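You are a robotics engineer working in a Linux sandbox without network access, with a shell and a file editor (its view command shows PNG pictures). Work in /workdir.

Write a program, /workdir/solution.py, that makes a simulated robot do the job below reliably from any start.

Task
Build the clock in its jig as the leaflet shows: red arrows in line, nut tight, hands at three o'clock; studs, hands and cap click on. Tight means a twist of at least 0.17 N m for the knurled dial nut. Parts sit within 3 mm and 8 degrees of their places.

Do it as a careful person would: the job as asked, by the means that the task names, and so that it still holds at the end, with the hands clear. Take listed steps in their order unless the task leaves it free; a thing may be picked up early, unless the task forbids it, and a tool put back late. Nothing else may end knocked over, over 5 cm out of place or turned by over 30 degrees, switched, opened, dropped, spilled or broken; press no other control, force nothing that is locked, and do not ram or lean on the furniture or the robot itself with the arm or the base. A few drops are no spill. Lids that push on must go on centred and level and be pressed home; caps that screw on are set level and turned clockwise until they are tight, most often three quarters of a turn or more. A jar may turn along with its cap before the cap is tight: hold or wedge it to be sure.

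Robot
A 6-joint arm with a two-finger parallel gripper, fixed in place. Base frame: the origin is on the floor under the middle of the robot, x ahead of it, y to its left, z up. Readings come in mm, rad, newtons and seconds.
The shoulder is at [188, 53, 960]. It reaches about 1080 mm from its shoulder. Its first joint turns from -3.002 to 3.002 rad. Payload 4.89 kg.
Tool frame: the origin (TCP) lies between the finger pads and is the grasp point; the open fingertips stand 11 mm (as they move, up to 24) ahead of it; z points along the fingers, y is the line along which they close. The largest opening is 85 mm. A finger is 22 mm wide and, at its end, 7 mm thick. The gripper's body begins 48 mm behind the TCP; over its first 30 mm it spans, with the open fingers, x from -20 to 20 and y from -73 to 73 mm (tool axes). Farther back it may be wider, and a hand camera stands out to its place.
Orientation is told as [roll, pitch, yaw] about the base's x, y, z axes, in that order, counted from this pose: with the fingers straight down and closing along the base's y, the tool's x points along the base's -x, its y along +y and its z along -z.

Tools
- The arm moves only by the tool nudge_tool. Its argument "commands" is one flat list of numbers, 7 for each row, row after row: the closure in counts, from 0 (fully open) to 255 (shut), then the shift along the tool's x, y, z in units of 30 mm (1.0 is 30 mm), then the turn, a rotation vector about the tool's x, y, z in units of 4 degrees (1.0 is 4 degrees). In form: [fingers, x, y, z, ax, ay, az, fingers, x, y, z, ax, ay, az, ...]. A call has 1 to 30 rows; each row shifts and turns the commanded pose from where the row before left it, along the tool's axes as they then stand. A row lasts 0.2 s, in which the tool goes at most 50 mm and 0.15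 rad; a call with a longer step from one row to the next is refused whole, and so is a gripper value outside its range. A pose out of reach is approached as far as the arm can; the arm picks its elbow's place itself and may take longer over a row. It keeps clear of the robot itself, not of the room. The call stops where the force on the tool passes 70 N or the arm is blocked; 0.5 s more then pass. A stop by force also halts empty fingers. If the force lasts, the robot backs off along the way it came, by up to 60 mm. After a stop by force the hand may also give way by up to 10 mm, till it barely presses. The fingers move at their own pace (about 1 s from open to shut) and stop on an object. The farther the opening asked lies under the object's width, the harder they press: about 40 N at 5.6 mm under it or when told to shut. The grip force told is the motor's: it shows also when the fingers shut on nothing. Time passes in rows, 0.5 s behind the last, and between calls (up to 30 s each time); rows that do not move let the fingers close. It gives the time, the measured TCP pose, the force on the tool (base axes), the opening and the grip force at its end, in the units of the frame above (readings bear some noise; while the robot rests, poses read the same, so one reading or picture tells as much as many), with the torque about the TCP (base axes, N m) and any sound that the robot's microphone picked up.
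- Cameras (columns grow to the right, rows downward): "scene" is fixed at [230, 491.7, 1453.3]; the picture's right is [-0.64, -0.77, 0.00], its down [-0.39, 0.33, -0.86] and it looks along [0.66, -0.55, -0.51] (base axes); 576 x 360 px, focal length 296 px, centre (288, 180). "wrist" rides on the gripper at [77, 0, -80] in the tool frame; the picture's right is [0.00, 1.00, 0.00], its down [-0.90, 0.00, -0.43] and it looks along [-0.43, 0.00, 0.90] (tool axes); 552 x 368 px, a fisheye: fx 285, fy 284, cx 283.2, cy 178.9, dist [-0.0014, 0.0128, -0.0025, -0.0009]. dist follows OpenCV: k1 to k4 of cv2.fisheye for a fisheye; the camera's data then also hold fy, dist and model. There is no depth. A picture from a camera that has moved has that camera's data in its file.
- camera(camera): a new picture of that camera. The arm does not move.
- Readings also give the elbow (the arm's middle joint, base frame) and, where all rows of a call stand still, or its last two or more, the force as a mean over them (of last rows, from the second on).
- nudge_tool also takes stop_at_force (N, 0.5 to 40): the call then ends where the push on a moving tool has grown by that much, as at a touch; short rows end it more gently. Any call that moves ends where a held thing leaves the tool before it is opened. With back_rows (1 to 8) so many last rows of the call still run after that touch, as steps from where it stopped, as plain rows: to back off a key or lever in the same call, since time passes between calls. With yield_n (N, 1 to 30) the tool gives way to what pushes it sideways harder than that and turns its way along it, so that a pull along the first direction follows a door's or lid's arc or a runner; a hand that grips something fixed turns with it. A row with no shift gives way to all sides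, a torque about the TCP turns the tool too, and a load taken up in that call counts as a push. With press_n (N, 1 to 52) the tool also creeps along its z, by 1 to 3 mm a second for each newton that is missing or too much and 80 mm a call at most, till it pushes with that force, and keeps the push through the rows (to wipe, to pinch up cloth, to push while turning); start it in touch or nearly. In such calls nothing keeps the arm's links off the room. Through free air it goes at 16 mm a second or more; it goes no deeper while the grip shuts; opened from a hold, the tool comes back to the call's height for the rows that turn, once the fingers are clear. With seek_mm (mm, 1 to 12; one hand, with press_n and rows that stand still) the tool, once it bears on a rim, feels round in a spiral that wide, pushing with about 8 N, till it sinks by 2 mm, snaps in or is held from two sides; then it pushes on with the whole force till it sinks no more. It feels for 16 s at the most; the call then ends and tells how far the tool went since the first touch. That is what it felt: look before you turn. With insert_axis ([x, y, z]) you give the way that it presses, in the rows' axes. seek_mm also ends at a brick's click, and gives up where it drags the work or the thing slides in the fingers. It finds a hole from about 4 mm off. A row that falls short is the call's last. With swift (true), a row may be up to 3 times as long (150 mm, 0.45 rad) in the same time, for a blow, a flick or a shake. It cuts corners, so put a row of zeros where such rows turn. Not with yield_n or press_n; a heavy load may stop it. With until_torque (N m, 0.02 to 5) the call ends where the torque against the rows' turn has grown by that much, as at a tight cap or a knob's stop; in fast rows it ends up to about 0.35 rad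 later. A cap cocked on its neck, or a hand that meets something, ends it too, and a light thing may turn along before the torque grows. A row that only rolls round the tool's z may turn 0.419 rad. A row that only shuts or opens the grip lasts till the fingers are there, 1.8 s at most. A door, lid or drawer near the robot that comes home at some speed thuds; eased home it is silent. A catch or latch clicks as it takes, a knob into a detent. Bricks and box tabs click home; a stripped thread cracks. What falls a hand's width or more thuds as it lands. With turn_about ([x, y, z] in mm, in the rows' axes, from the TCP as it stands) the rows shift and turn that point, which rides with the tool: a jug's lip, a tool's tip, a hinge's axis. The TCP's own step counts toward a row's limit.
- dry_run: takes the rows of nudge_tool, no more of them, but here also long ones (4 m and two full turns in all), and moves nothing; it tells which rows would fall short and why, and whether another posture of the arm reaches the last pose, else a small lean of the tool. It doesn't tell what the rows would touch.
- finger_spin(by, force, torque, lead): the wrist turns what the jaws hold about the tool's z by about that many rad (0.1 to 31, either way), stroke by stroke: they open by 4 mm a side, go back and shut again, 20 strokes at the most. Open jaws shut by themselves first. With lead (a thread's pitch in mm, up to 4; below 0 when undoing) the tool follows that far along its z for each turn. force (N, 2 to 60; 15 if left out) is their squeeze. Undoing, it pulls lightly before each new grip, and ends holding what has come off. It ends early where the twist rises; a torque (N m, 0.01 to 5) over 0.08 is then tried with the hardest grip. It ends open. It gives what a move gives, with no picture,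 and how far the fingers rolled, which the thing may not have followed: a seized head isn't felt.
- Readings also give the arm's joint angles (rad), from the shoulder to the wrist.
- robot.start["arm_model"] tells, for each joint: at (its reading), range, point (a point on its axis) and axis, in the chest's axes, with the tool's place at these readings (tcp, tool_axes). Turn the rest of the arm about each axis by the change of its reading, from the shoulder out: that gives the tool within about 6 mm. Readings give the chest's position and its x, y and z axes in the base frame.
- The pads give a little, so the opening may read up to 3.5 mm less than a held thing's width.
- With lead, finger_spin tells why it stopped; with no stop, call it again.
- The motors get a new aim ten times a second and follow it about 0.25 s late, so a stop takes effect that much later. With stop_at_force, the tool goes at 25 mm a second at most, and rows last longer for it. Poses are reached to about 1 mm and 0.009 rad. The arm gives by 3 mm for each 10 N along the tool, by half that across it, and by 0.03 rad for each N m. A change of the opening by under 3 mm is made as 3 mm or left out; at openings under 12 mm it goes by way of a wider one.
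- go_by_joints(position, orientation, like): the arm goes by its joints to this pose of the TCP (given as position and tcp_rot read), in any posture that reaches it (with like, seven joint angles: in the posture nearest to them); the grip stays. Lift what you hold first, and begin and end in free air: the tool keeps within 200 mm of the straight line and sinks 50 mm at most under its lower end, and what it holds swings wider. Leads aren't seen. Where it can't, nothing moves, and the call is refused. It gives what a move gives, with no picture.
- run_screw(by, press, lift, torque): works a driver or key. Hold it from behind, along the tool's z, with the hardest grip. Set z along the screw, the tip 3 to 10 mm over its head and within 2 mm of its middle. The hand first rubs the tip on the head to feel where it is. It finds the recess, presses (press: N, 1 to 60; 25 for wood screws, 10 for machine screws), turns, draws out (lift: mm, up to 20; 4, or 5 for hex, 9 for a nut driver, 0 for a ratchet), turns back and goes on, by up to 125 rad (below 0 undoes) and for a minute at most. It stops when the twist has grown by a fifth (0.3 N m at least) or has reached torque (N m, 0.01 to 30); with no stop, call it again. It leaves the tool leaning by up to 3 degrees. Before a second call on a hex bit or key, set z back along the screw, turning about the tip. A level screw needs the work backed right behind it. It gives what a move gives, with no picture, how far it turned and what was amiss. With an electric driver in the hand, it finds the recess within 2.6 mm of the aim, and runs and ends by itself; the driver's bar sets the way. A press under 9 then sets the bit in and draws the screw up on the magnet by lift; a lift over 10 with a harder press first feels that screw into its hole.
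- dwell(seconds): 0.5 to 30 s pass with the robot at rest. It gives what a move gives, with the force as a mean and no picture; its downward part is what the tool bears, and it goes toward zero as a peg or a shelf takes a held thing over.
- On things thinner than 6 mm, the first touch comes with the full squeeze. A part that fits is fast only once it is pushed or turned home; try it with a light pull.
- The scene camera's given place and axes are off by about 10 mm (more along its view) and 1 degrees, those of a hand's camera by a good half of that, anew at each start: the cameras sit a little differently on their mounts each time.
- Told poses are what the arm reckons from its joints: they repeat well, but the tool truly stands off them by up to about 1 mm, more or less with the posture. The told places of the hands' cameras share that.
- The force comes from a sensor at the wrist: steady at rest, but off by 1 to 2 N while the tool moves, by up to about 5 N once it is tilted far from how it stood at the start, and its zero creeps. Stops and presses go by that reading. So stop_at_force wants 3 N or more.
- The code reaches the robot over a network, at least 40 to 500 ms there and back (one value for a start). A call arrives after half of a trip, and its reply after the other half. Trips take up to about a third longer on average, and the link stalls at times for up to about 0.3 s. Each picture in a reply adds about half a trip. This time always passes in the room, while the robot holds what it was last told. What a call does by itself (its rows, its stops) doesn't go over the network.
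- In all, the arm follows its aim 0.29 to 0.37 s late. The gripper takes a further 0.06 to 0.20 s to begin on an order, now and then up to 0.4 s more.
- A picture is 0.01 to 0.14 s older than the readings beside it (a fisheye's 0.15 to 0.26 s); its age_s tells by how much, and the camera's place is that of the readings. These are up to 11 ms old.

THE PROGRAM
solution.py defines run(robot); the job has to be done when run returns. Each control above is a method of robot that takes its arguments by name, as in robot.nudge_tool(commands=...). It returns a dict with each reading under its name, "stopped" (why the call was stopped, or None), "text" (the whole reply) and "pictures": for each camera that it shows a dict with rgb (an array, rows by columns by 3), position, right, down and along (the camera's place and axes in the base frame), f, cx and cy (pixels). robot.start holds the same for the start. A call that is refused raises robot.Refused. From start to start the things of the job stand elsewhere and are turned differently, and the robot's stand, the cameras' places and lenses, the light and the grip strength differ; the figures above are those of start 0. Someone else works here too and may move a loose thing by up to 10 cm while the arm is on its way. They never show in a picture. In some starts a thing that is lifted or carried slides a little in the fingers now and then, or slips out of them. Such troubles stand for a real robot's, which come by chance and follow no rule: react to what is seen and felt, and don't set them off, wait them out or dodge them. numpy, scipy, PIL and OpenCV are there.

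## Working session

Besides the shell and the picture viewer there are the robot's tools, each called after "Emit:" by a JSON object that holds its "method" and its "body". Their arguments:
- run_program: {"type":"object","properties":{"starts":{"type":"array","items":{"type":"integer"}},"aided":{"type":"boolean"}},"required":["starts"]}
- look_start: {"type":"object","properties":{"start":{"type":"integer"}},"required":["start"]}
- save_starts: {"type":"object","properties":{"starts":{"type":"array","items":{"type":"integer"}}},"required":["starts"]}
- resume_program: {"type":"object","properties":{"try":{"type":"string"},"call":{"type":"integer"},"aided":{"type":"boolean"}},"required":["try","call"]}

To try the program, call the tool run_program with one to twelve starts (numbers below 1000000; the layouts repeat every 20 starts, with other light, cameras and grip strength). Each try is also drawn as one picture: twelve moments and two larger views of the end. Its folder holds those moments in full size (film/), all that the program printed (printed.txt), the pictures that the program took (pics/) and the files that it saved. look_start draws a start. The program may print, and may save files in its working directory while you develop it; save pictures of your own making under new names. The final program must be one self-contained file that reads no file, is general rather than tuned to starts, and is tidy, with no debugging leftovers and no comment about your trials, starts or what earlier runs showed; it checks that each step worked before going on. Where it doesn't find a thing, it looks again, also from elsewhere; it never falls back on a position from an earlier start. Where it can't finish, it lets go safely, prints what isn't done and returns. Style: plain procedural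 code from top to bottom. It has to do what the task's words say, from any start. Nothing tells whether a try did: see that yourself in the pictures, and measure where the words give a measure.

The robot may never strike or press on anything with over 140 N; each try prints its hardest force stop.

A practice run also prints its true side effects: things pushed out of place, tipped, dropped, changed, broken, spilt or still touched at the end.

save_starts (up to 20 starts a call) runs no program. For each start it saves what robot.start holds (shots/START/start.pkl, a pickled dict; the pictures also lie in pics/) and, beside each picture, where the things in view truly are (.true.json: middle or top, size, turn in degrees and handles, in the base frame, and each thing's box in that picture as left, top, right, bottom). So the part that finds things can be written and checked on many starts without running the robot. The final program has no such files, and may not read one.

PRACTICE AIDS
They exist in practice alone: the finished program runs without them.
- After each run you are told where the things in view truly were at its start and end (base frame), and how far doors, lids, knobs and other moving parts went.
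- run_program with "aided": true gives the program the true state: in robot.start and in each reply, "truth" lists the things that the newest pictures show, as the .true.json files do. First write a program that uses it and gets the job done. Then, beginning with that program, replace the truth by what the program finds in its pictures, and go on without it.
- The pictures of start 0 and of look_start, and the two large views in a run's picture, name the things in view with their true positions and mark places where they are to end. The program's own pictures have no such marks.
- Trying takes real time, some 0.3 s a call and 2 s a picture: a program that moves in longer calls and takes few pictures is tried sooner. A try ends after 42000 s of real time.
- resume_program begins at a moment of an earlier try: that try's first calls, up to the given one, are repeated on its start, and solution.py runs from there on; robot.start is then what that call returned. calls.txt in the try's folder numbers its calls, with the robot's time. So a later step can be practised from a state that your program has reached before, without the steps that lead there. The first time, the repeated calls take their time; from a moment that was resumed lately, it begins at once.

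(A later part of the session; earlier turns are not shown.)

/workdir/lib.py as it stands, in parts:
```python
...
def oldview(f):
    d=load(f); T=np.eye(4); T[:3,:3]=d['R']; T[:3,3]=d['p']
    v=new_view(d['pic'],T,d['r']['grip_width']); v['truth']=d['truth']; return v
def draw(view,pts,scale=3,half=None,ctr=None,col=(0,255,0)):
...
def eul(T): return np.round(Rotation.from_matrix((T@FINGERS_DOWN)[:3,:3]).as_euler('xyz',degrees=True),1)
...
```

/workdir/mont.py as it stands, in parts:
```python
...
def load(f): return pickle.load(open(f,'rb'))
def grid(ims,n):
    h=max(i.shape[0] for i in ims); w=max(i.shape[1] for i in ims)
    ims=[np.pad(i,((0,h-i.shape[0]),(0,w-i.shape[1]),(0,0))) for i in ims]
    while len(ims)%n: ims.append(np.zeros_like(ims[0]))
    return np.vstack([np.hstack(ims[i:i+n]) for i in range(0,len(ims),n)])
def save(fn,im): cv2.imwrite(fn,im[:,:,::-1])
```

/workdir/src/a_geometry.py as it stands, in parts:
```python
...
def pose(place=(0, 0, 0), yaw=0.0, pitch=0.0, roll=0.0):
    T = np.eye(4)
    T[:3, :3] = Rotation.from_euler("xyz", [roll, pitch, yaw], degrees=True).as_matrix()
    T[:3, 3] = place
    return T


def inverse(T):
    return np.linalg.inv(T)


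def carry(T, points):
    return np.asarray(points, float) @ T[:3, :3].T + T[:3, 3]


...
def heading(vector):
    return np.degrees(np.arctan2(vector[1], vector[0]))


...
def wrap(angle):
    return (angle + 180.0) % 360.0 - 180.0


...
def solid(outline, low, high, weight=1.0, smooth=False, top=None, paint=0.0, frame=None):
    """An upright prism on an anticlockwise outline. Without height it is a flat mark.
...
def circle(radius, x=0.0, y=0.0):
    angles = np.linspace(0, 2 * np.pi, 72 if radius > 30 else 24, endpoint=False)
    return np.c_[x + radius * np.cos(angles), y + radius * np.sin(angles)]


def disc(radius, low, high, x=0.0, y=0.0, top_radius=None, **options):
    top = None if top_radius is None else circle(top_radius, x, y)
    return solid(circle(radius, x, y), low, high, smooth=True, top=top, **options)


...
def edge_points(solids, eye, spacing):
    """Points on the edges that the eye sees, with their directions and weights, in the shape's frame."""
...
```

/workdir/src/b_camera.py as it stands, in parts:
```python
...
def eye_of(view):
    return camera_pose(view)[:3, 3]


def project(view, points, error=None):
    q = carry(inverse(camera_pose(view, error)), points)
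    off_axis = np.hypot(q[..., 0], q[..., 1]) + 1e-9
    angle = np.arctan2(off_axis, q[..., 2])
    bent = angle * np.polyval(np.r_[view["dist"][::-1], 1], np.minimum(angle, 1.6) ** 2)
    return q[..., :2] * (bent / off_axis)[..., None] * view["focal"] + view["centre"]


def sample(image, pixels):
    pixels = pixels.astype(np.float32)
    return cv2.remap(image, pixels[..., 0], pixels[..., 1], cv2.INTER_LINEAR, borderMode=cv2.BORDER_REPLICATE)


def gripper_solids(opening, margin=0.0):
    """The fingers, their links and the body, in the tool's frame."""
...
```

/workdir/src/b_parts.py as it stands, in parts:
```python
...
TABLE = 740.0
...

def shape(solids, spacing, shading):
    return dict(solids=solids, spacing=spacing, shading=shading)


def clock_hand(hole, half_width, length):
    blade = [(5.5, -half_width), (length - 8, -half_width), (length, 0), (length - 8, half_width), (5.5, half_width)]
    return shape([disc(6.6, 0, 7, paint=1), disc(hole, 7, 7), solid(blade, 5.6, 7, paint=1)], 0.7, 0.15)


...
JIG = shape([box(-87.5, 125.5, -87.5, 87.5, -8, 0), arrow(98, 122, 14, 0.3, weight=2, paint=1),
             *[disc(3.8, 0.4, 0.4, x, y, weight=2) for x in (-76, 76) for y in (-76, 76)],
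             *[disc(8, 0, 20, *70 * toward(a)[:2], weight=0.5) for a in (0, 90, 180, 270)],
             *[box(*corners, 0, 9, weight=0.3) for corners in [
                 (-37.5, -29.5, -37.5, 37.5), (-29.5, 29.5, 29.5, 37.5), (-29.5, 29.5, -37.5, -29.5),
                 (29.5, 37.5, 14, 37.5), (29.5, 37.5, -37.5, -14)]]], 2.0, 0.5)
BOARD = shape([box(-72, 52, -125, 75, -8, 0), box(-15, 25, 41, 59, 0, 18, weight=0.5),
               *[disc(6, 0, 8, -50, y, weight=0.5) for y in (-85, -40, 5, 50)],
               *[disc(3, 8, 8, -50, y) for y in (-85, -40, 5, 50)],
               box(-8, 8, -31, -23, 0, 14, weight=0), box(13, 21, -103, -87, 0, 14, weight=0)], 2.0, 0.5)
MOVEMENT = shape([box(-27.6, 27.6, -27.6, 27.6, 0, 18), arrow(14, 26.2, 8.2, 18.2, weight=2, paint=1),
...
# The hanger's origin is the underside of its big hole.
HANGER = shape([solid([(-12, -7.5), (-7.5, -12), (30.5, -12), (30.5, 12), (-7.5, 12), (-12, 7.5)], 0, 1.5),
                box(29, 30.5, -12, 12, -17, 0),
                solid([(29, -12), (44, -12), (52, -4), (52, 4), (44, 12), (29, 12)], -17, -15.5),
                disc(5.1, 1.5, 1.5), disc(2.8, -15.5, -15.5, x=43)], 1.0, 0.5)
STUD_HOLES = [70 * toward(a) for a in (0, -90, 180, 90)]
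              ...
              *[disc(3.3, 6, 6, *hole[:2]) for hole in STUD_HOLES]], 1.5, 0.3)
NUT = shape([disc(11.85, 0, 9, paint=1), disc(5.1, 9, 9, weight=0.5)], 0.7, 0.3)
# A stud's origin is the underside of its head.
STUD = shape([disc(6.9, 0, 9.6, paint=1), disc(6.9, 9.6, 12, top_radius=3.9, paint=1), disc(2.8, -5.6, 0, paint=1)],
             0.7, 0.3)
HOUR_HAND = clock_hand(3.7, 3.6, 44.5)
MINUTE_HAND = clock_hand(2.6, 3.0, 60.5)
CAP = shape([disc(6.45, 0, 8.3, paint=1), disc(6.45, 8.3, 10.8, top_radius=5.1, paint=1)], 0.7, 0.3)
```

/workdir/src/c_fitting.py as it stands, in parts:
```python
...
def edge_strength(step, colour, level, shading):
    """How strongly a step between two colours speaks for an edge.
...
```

```bash
cd /workdir
cat > src/c_search.py <<'EOF'
# ---------------------------------------------------------------- searching pictures for shapes

# The table's colour as this camera shows it.
cast = np.ones(3)


def free_pixels(view):
    """A mask of the picture without the gripper, the borders and the lens's dark corners."""
    if "free" not in view:
        mask = np.zeros(view["rgb"].shape[:2], np.uint8)
        cv2.circle(mask, tuple(int(c) for c in view["centre"]), 300, 1, -1)
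        mask[:3], mask[-3:], mask[:, :3], mask[:, -3:] = 0, 0, 0, 0
        for part in gripper_solids(view["opening"], 3.0)[:-1]:
            outline = project(view, carry(view["tool"], part["corners"]))
            cv2.fillConvexPoly(mask, cv2.convexHull(outline.astype(np.int32)), 0)
        view["free"] = mask
    return view["free"]


def learn_cast(views):
    """Take the commonest greyish colour at table height for neutral."""
    area = np.stack(np.meshgrid(np.arange(500, 800, 6.0), np.arange(-600, 350, 6.0), [TABLE]), axis=-1)[:, :, 0]
    found = []
    for view in views:
        pixels = project(view, area)
        found.append(sample(view["rgb"], pixels)[sample(free_pixels(view), pixels) > 0])
    found = np.vstack(found).astype(float) + 1
    found /= found.mean(axis=1, keepdims=True)
    cast[:] = np.median(found[np.ptp(found, axis=1) < 0.45], axis=0)


HUES = dict(red=(358, 16), orange=(22, 11), brass=(42, 16), yellow=(52, 14), wood=(35, 25), blue=(225, 60))


def paint_map(view, paint):
    """How much each pixel looks like the paint, from 0 to 1."""
    if paint not in view:
        hue, saturation, value = cv2.split(cv2.cvtColor((view["rgb"] / cast).astype(np.float32), cv2.COLOR_RGB2HSV))
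        saturation = saturation * value / (value + 6)
        if paint in HUES:
            middle, width = HUES[paint]
            least = 0.1 if paint in ("wood", "blue") else 0.35
            view[paint] = np.exp(-(wrap(hue - middle) / width) ** 4) * np.clip((saturation - least) / 0.45, 0, 1)
        elif paint == "grey":
            view[paint] = np.clip(1.5 - saturation / 0.25, 0, 1)
        else:
            low = value * (1 - saturation)
            usual = np.median(low[(free_pixels(view) > 0) & (saturation < 0.25)].tolist() or [128.0])
            view[paint] = np.clip((low - usual) / min(0.6 * usual, max(245 - usual, 20)), 0, 1).astype(np.float32)
    return view[paint]


def top_maps(views, area, level, cell, form):
    """Seen from above at one height, merged over the views: the edges' doubled directions, and the paint."""
    x0, x1, y0, y1 = area
    size = int((x1 - x0) / cell / 8) * 8, int((y1 - y0) / cell / 8) * 8
    coarse = np.stack(np.meshgrid(x0 + cell * (np.arange(0, size[0], 8) + 3.5), y0 + cell * (np.arange(0, size[1], 8) + 3.5),
                                  [level], indexing="ij"), axis=-1)[:, :, 0]
    total = np.zeros((*size, 4), np.float32)
    for view in views:
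        rays = eye_of(view) - coarse
        distance = np.linalg.norm(rays, axis=-1)
        worth = (rays[..., 2] / distance) ** 4 * (300 / distance) ** 3
        pixels, weight = (cv2.resize(a.astype(np.float32), size[::-1]) for a in (project(view, coarse), worth))
        weight *= cv2.erode(sample(free_pixels(view), pixels), np.ones((5, 5)))
        rows, columns = np.nonzero(weight > 0.004)
        if len(rows) == 0:
            continue
        window = np.s_[rows.min():rows.max() + 1, columns.min():columns.max() + 1]
        colour = cv2.GaussianBlur(sample(view["rgb"], pixels[window]).astype(np.float32), (0, 0), 0.8)
        level_of = np.linalg.norm(colour, axis=2, keepdims=True) + 30
        dx, dy = (edge_strength(cv2.Sobel(colour, -1, *order) / 4, colour, level_of, form["shading"])
                  for order in ((0, 1), (1, 0)))
        xx, yy, xy = (np.einsum("ijk,ijk->ij", a, b) for a, b in ((dx, dx), (dy, dy), (dx, dy)))
        strength = xx + yy + 0.035 ** 2
        paint = sample(paint_map(view, form["paint"]), pixels[window])
        total[window] += np.dstack([(xx - yy) / strength, 2 * xy / strength, paint, np.ones_like(paint)]) * weight[window][..., None]
    return total[..., :3] / (total[..., 3:] + 0.004)


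def top_template(form, T, cell, half):
    """What top_maps would show of a shape that lies at the origin."""
    points, along, weight = edge_points(form["solids"], carry(inverse(T), 1e4 * UP), cell / 2)
    along = along @ T[:3, :3].T
    weight = weight * np.linalg.norm(along[:, :2], axis=1)
    doubled = 2 * np.arctan2(along[:, 1], along[:, 0])
    template = np.zeros((2 * half + 1, 2 * half + 1, 3), np.float32)
    rows, columns = (np.round(carry(T, points)[:, :2] / cell).astype(int) + half).T
    np.add.at(template, (rows, columns), -np.c_[np.cos(doubled), np.sin(doubled), 0 * doubled] * weight[:, None] / weight.sum())
    inside = np.zeros(template.shape[:2], np.uint8)
    for part in form["solids"]:
        if part["paint"]:
            outline = (carry(T, part["corners"])[:, 1::-1] / cell + half) * 16
            cv2.fillConvexPoly(inside, cv2.convexHull(outline.astype(np.int32)), 1, shift=4)
    around = cv2.dilate(inside, np.ones((9, 9))) - cv2.dilate(inside, np.ones((3, 3)))
    template[..., 2] = inside / max(inside.sum(), 1) - around / max(around.sum(), 1)
    return template


def search(views, form, lying, area, level, cell, yaws, count, blur=0.7):
    """The likeliest poses of a shape in an area, best first, each with its score.

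    lying is its pose at the origin without a turn; level is the height where it shows best.
    """
    maps = top_maps(views, area, level, cell, form)
    maps[..., :2] = cv2.GaussianBlur(maps[..., :2], (0, 0), blur) * max(1.0, blur)
    extent = max(np.linalg.norm(carry(lying, part["corners"])[:, :2], axis=1).max() for part in form["solids"])
    half = int(extent / cell) + 6
    best, best_yaw = np.full(maps.shape[:2], -1.0, np.float32), np.zeros(maps.shape[:2])
    for yaw in yaws:
        template = top_template(form, pose(yaw=yaw) @ lying, cell, half)
        score = sum(cv2.filter2D(maps[..., k], -1, template[..., k], borderType=cv2.BORDER_CONSTANT) for k in range(3))
        best_yaw[score > best] = yaw
        best = np.maximum(best, score)
    found = []
    for _ in range(count):
        row, column = np.unravel_index(best.argmax(), best.shape)
        found.append((pose((area[0] + row * cell, area[2] + column * cell, 0), best_yaw[row, column]) @ lying, best[row, column]))
        cv2.circle(best, (int(column), int(row)), int(0.8 * extent / cell), -1.0, -1)
    return found
EOF
python3 - <<'EOF'
import re
s=open('/workdir/src/b_parts.py').read()
s=s.replace('''def shape(solids, spacing, shading):
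    return dict(solids=solids, spacing=spacing, shading=shading)''','''def shape(solids, spacing, shading, paint="red"):
    return dict(solids=solids, spacing=spacing, shading=shading, paint=paint)''')
s=s.replace("def clock_hand(hole, half_width, length):","def clock_hand(hole, half_width, length, paint):").replace("paint=1)], 0.7, 0.15)","paint=1)], 0.7, 0.15, paint)")
s=s.replace("clock_hand(3.7, 3.6, 44.5)",'clock_hand(3.7, 3.6, 44.5, "yellow")').replace("clock_hand(2.6, 3.0, 60.5)",'clock_hand(2.6, 3.0, 60.5, "orange")')
s=s.replace("disc(5.1, 9, 9, weight=0.5)], 0.7, 0.3)",'disc(5.1, 9, 9, weight=0.5)], 0.7, 0.3, "brass")')
s=s.replace("""             0.7, 0.3)
HOUR""","""             0.7, 0.3, "brass")
WHITE_STUD = dict(STUD, paint="white")
HOUR""")
s=s.replace("BOARD = shape([box(-72, 52, -125, 75, -8, 0),","BOARD = shape([box(-72, 52, -125, 75, -8, 0, paint=1),").replace("weight=0)], 2.0, 0.5)",'weight=0)], 2.0, 0.5, "wood")')
s=s.replace("(-7.5, 12), (-12, 7.5)], 0, 1.5)","(-7.5, 12), (-12, 7.5)], 0, 1.5)").replace("x=43)], 1.0, 0.5)",'x=43)], 1.0, 0.5, "grey")')
open('/workdir/src/b_parts.py','w').write(s)
EOF
cat > t3.py <<'EOF'
from dims import *
import re
o=[]
for d in sorted(glob.glob('runs/00[45]_*'),key=lambda d:int(d.split('start')[1])):
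    V=[oldview(f) for f in sorted(glob.glob(d+'/*.pkl'))]
    if d.endswith('20'): print([(v['tool'][:3,3],eul(v['tool'])) for v in V])
    t=time.time(); learn_cast(V)
    c=search(V,JIG,pose((0,0,748)),(380,1060,-560,300),748,2.5,range(-12,13,4),2,blur=2)
    print(d,cast,[(T[:2,3],round(heading(T[:3,0])),round(float(s),2)) for T,s in c],round(time.time()-t,1))
EOF
python3 t3.py
```

```text
[(array([ 481.3,  149.3, 1041.3]), array([-0. , -0. ,  0.1])), (array([ 478.7, -149. , 1039.1]), array([ 0. ,  0. , -0.4])), (array([ 480.1, -450.7, 1038.6]), array([0.4, 0. , 0.2])), (array([ 679.9, -500. , 1040.6]), array([-0.1, -0. ,  0.1])), (array([ 680.4, -250.5, 1039.2]), array([-0.3,  0. ,  0.1])), (array([ 680.8,    0.4, 1041.1]), array([ 0.2,  0.1, -0.4]))]
runs/004_start20 [1.06 1.03 0.91] [(array([ 712.5, -202.5]), 0, 1.11), (array([ 870. , -187.5]), 8, 0.51)] 0.4
runs/004_start21 [1.07 1.03 0.91] [(array([655. , -97.5]), 0, 0.62), (array([870.,  20.]), -4, 0.3)] 0.4
runs/004_start22 [1.04 1.03 0.93] [(array([ 562.5, -157.5]), 0, 1.11), (array([ 615. , -447.5]), 0, 0.27)] 0.4
runs/004_start23 [1.02 1.03 0.96] [(array([ 712.5, -207.5]), 0, 0.92), (array([ 825., -505.]), 8, 0.28)] 0.4
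runs/004_start24 [1.1  1.03 0.86] [(array([ 662.5, -100. ]), 0, 1.23), (array([877.5, -95. ]), 4, 0.43)] 0.4
runs/004_start25 [1.11 1.03 0.86] [(array([607.5, -50. ]), 0, 1.2), (array([812.5,  82.5]), 4, 0.42)] 0.4
runs/004_start26 [1.03 1.03 0.93] [(array([ 772.5, -155. ]), 0, 1.15), (array([640. ,  72.5]), -4, 0.43)] 0.4
runs/004_start27 [1.05 1.04 0.92] [(array([ 710. , -197.5]), 0, 1.07), (array([ 925. , -207.5]), 0, 0.57)] 0.4
runs/004_start28 [1.11 1.02 0.87] [(array([710., -45.]), 0, 0.99), (array([915., 125.]), 4, 0.43)] 0.4
runs/004_start29 [1.1  1.02 0.88] [(array([ 760., -205.]), 0, 0.7), (array([ 600. , -467.5]), -4, 0.37)] 0.3
runs/005_start30 [1.12 1.02 0.86] [(array([ 552.5, -147.5]), 0, 1.2), (array([747.5,  82.5]), 0, 0.36)] 0.3
runs/005_start31 [1.07 1.04 0.89] [(array([ 652.5, -200. ]), 0, 1.15), (array([ 867.5, -170. ]), 4, 0.43)] 0.3
runs/005_start32 [1.04 1.04 0.92] [(array([ 712.5, -207.5]), 0, 1.04), (array([ 622.5, -390. ]), 0, 0.37)] 0.4
runs/005_start33 [1.07 1.03 0.9 ] [(array([ 702.5, -190. ]), 0, 1.05), (array([ 900., -175.]), 8, 0.34)] 0.3
runs/005_start34 [1.07 1.04 0.89] [(array([ 610., -105.]), 0, 0.8), (array([810. , -87.5]), 12, 0.33)] 0.4
runs/005_start35 [1.   1.03 0.97] [(array([ 710. , -247.5]), 0, 1.2), (array([ 577.5, -250. ]), 0, 0.31)] 0.4
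runs/005_start36 [1.07 1.03 0.9 ] [(array([617.5, -47.5]), 0, 1.13), (array([922.5, 175. ]), 12, 0.34)] 0.4
runs/005_start37 [1.05 1.01 0.94] [(array([ 675. , -202.5]), 0, 1.08), (array([ 540., -335.]), 0, 0.34)] 0.4
runs/005_start38 [1.08 1.03 0.89] [(array([ 715. , -157.5]), 0, 1.0), (array([ 580. , -157.5]), 0, 0.29)] 0.4
runs/005_start39 [1.07 1.03 0.9 ] [(array([ 617.5, -202.5]), 0, 1.07), (array([ 840. , -177.5]), 4, 0.51)] 0.4
```

```bash
cd /workdir && cat >> src/b_parts.py <<'EOF'
# The leaflet's origin is the middle of its foot; it leans back along x.
LEAFLET = shape([solid([(0, 0), (3, 0), (127, 265), (124, 265)], -210, 210, frame=pose(roll=90)),
                 solid([(2, 0), (193, 0), (126, 265)], -210, 210, weight=0, frame=pose(roll=90))], 4.0, 0.6)
LEAFLET_FOOT = shape([box(0, 15, -210, 210, 0, 0, paint=1)], 4.0, 0.6, "white")
EOF
cat > t3.py <<'EOF'
from dims import *
o=[]
for d in sorted(glob.glob('runs/00[45]_*'),key=lambda d:int(d.split('start')[1])):
    V=[oldview(f) for f in sorted(glob.glob(d+'/*.pkl'))][:3]
    t=time.time(); learn_cast(V)
    J=search(V,JIG,pose((0,0,748)),(380,1060,-560,300),748,2.5,range(-12,13,4),1,blur=2)[0][0]; x,y=J[:2,3]
    c=search(V,LEAFLET_FOOT,pose((0,0,740)),(x+110,x+380,y-480,y+480),740,2.5,range(-16,17,2),2,blur=2)
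    tt=[t for v in V for t in v['truth'] if 'leaflet' in t['name']][0]; L=pose((*tt['centre'][:2],740),tt['yaw']+90)@pose((-96.5,0,0))
    F,q=fit(V,LEAFLET,c[0][0],[15,30,5,.5,.5,3],(14,8,4))
    print(d,'rel',L[:2,3]-J[:2,3],[(carry(inverse(L),T[:3,3])[:2],round(heading(T[:3,0])-heading(L[:3,0])),round(float(s),2)) for T,s in c[:1]+[(F,q)]],round(time.time()-t,1))
    if d[-2:] in('20','21','29','34'): o+=[draw(v,carry(L,edge_points(LEAFLET['solids'],carry(inverse(L),eye_of(v)),8)[0]),1) for v in V]
save('v/a.png',grid(o,3))
EOF
python3 t3.py
```

```text
Traceback (most recent call last):
  File "/workdir/t3.py", line 8, in <module>
    tt=[t for v in V for t in v['truth'] if 'leaflet' in t['name']][0]; L=pose((*tt['centre'][:2],740),tt['yaw']+90)@pose((-96.5,0,0))
       ~~~~~~~~~~~~~~~~~~~~~~~~~~~~~~~~~~~~~~~~~~~~~~~~~~~~~~~~~~~~^^^
IndexError: list index out of range
```

View /workdir/v/a.png

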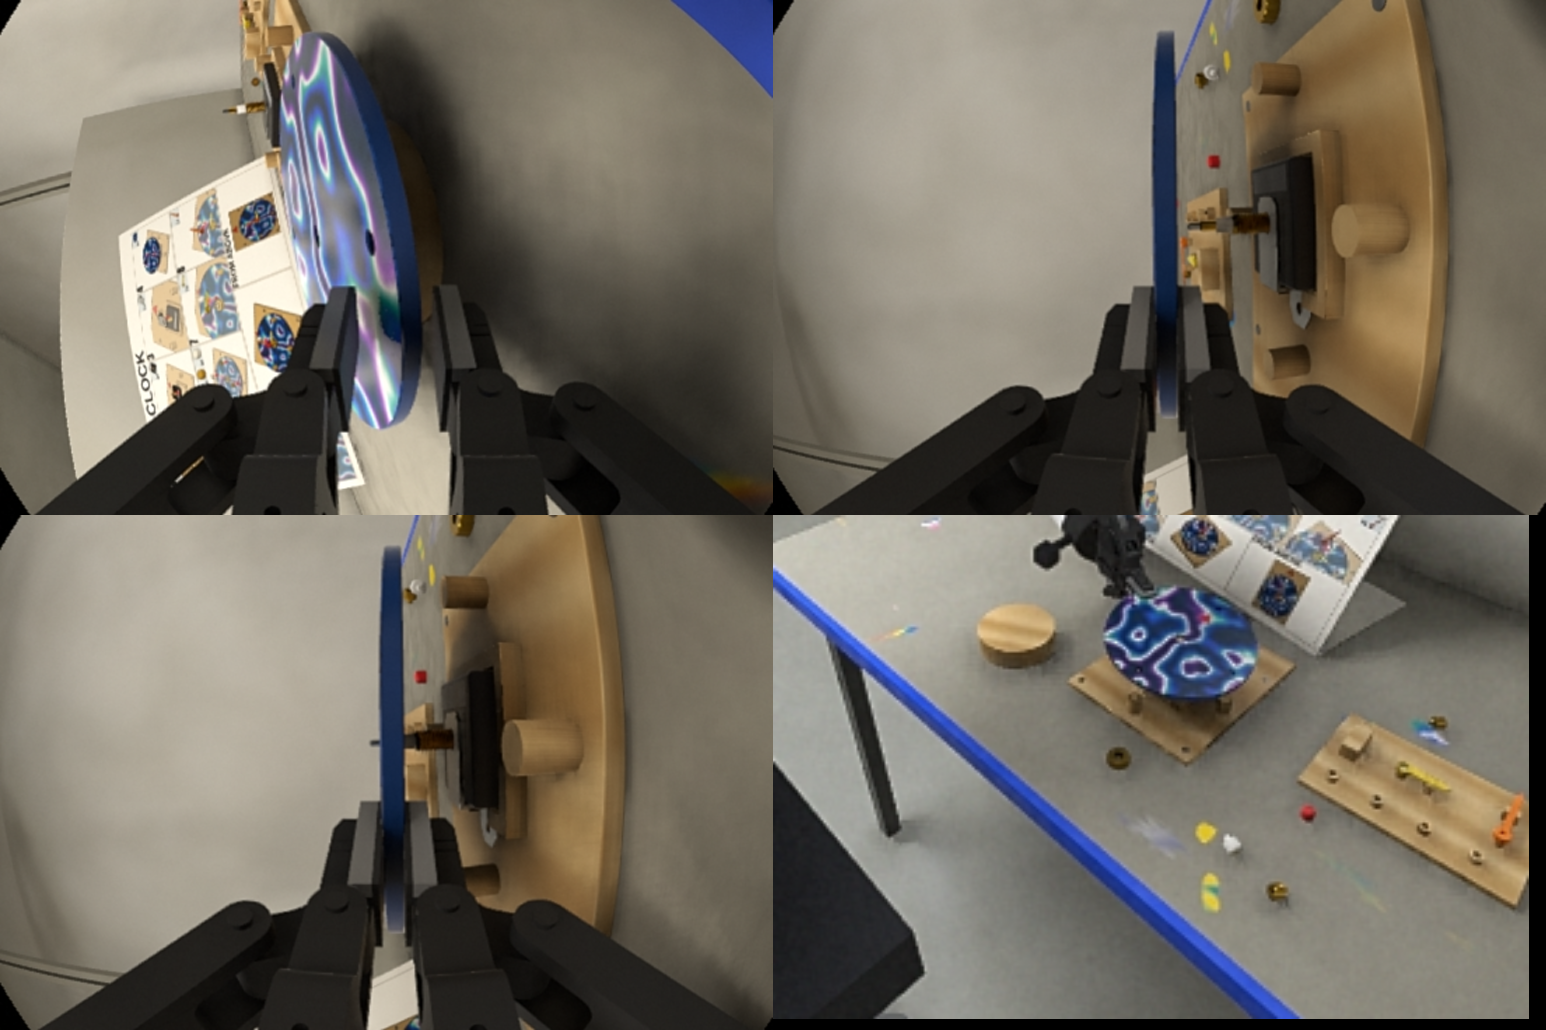

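```bash
cd /workdir && cat >> dims.py <<'EOF'
import json
def layout(n):
    out=[]
    src=[json.load(open(f))['things'] for f in glob.glob(f'/workdir/shots/{n%20}/pics/*.true.json')]
    for d in glob.glob(f'/workdir/runs/00[45]_start{20+n%20}'): src+=[load(f)['truth'] or [] for f in sorted(glob.glob(d+'/*.pkl'))]
    for ts in src:
        for t in ts:
            if not any(t['name']==o['name'] and (t['name']!='hour stud' or np.linalg.norm(np.subtract(t['centre'],o['centre']))<5) for o in out): out.append(t)
    return out
EOF
sed -i "s/tt=\[t for v in V for t in v\['truth'\] if/tt=[t for t in layout(int(d[-2:])) if/" t3.py; python3 t3.py; python3 -c "
from dims import *
print([len(layout(n)) for n in range(20)])"
```

```text
runs/004_start20 rel [ 147.01 -100.68] [(array([8.  , 0.54]), 1, 0.9), (array([5.68, 1.79]), 0, 0.74)] 0.6
runs/004_start21 rel [224.74 -11.23] [(array([-4.29,  6.55]), 0, 0.79), (array([-0.56,  5.05]), 0, 0.8)] 0.6
runs/004_start22 rel [155.13  30.55] [(array([ 7.52, -2.66]), 1, 1.01), (array([ 8.61, -6.82]), 0, 0.55)] 0.6
runs/004_start23 rel [214.74 -91.23] [(array([ 11.95, -12.13]), 0, 0.77), (array([ 10.62, -11.34]), 1, 0.81)] 0.6
runs/004_start24 rel [218.63 -83.05] [(array([4.02, 2.84]), 1, 0.98), (array([ 5.44, -0.67]), 0, 0.86)] 0.6
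runs/004_start25 rel [208.01  11.68] [(array([ 2.06, -4.15]), 1, 0.94), (array([ 1.07, -2.81]), 0, 0.83)] 0.6
runs/004_start26 rel [ 146.37 -112.59] [(array([28.95, -2.4 ]), 1, 0.87), (array([24.11, -3.03]), 0, 0.87)] 0.6
runs/004_start27 rel [ 208.03 -130.59] [(array([ 8.96, -5.38]), 0, 0.84), (array([-1.89, -1.86]), 0, 0.71)] 0.6
runs/004_start28 rel [187.01  34.32] [(array([10.58,  5.5 ]), 1, 0.99), (array([3.77, 5.39]), 1, 0.89)] 0.6
runs/004_start29 rel [192.13  60.55] [(array([15.24,  2.75]), 1, 0.89), (array([ 2.63, -5.46]), 0, 0.88)] 0.6
runs/005_start30 rel [200.47 110.26] [(array([-5.77,  1.26]), 0, 1.07), (array([-3.69,  0.74]), 0, 0.86)] 0.6
runs/005_start31 rel [202.13 -85.45] [(array([5.34, 0.73]), 1, 1.05), (array([-7.26, -1.13]), 0, 0.9)] 0.6
runs/005_start32 rel [217.63  36.55] [(array([15.06, -3.27]), 1, 0.89), (array([ 1.06, -6.66]), 0, 0.87)] 0.6
runs/005_start33 rel [ 205.74 -109.73] [(array([-5.04, 10.11]), 0, 0.87), (array([ 2.48, 10.1 ]), -1, 0.76)] 0.6
runs/005_start34 rel [190.22 -44.74] [(array([ 5.39, -4.64]), 1, 1.06), (array([ 1.96, -8.71]), 0, 0.78)] 0.6
runs/005_start35 rel [229.63  47.55] [(array([7.47, 7.85]), 1, 1.03), (array([6.95, 5.99]), 0, 0.83)] 0.6
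runs/005_start36 rel [234.  119.5] [(array([18.5,  8. ]), 0, 0.99), (array([6.54, 2.82]), 0, 0.84)] 0.6
runs/005_start37 rel [169.53 -33.59] [(array([32.12, -9.82]), 2, 0.92), (array([10.31, -8.73]), 2, 0.83)] 0.6
runs/005_start38 rel [212.74  -5.77] [(array([15.02, -3.19]), 0, 0.94), (array([ 5.14, -8.55]), 0, 0.86)] 0.6
runs/005_start39 rel [211.13 -96.95] [(array([13.62,  5.17]), 1, 0.94), (array([16.73,  4.58]), 0, 0.7)] 0.6
[14, 14, 14, 13, 14, 14, 13, 13, 14, 14, 14, 13, 14, 14, 14, 14, 13, 14, 13, 14]
```

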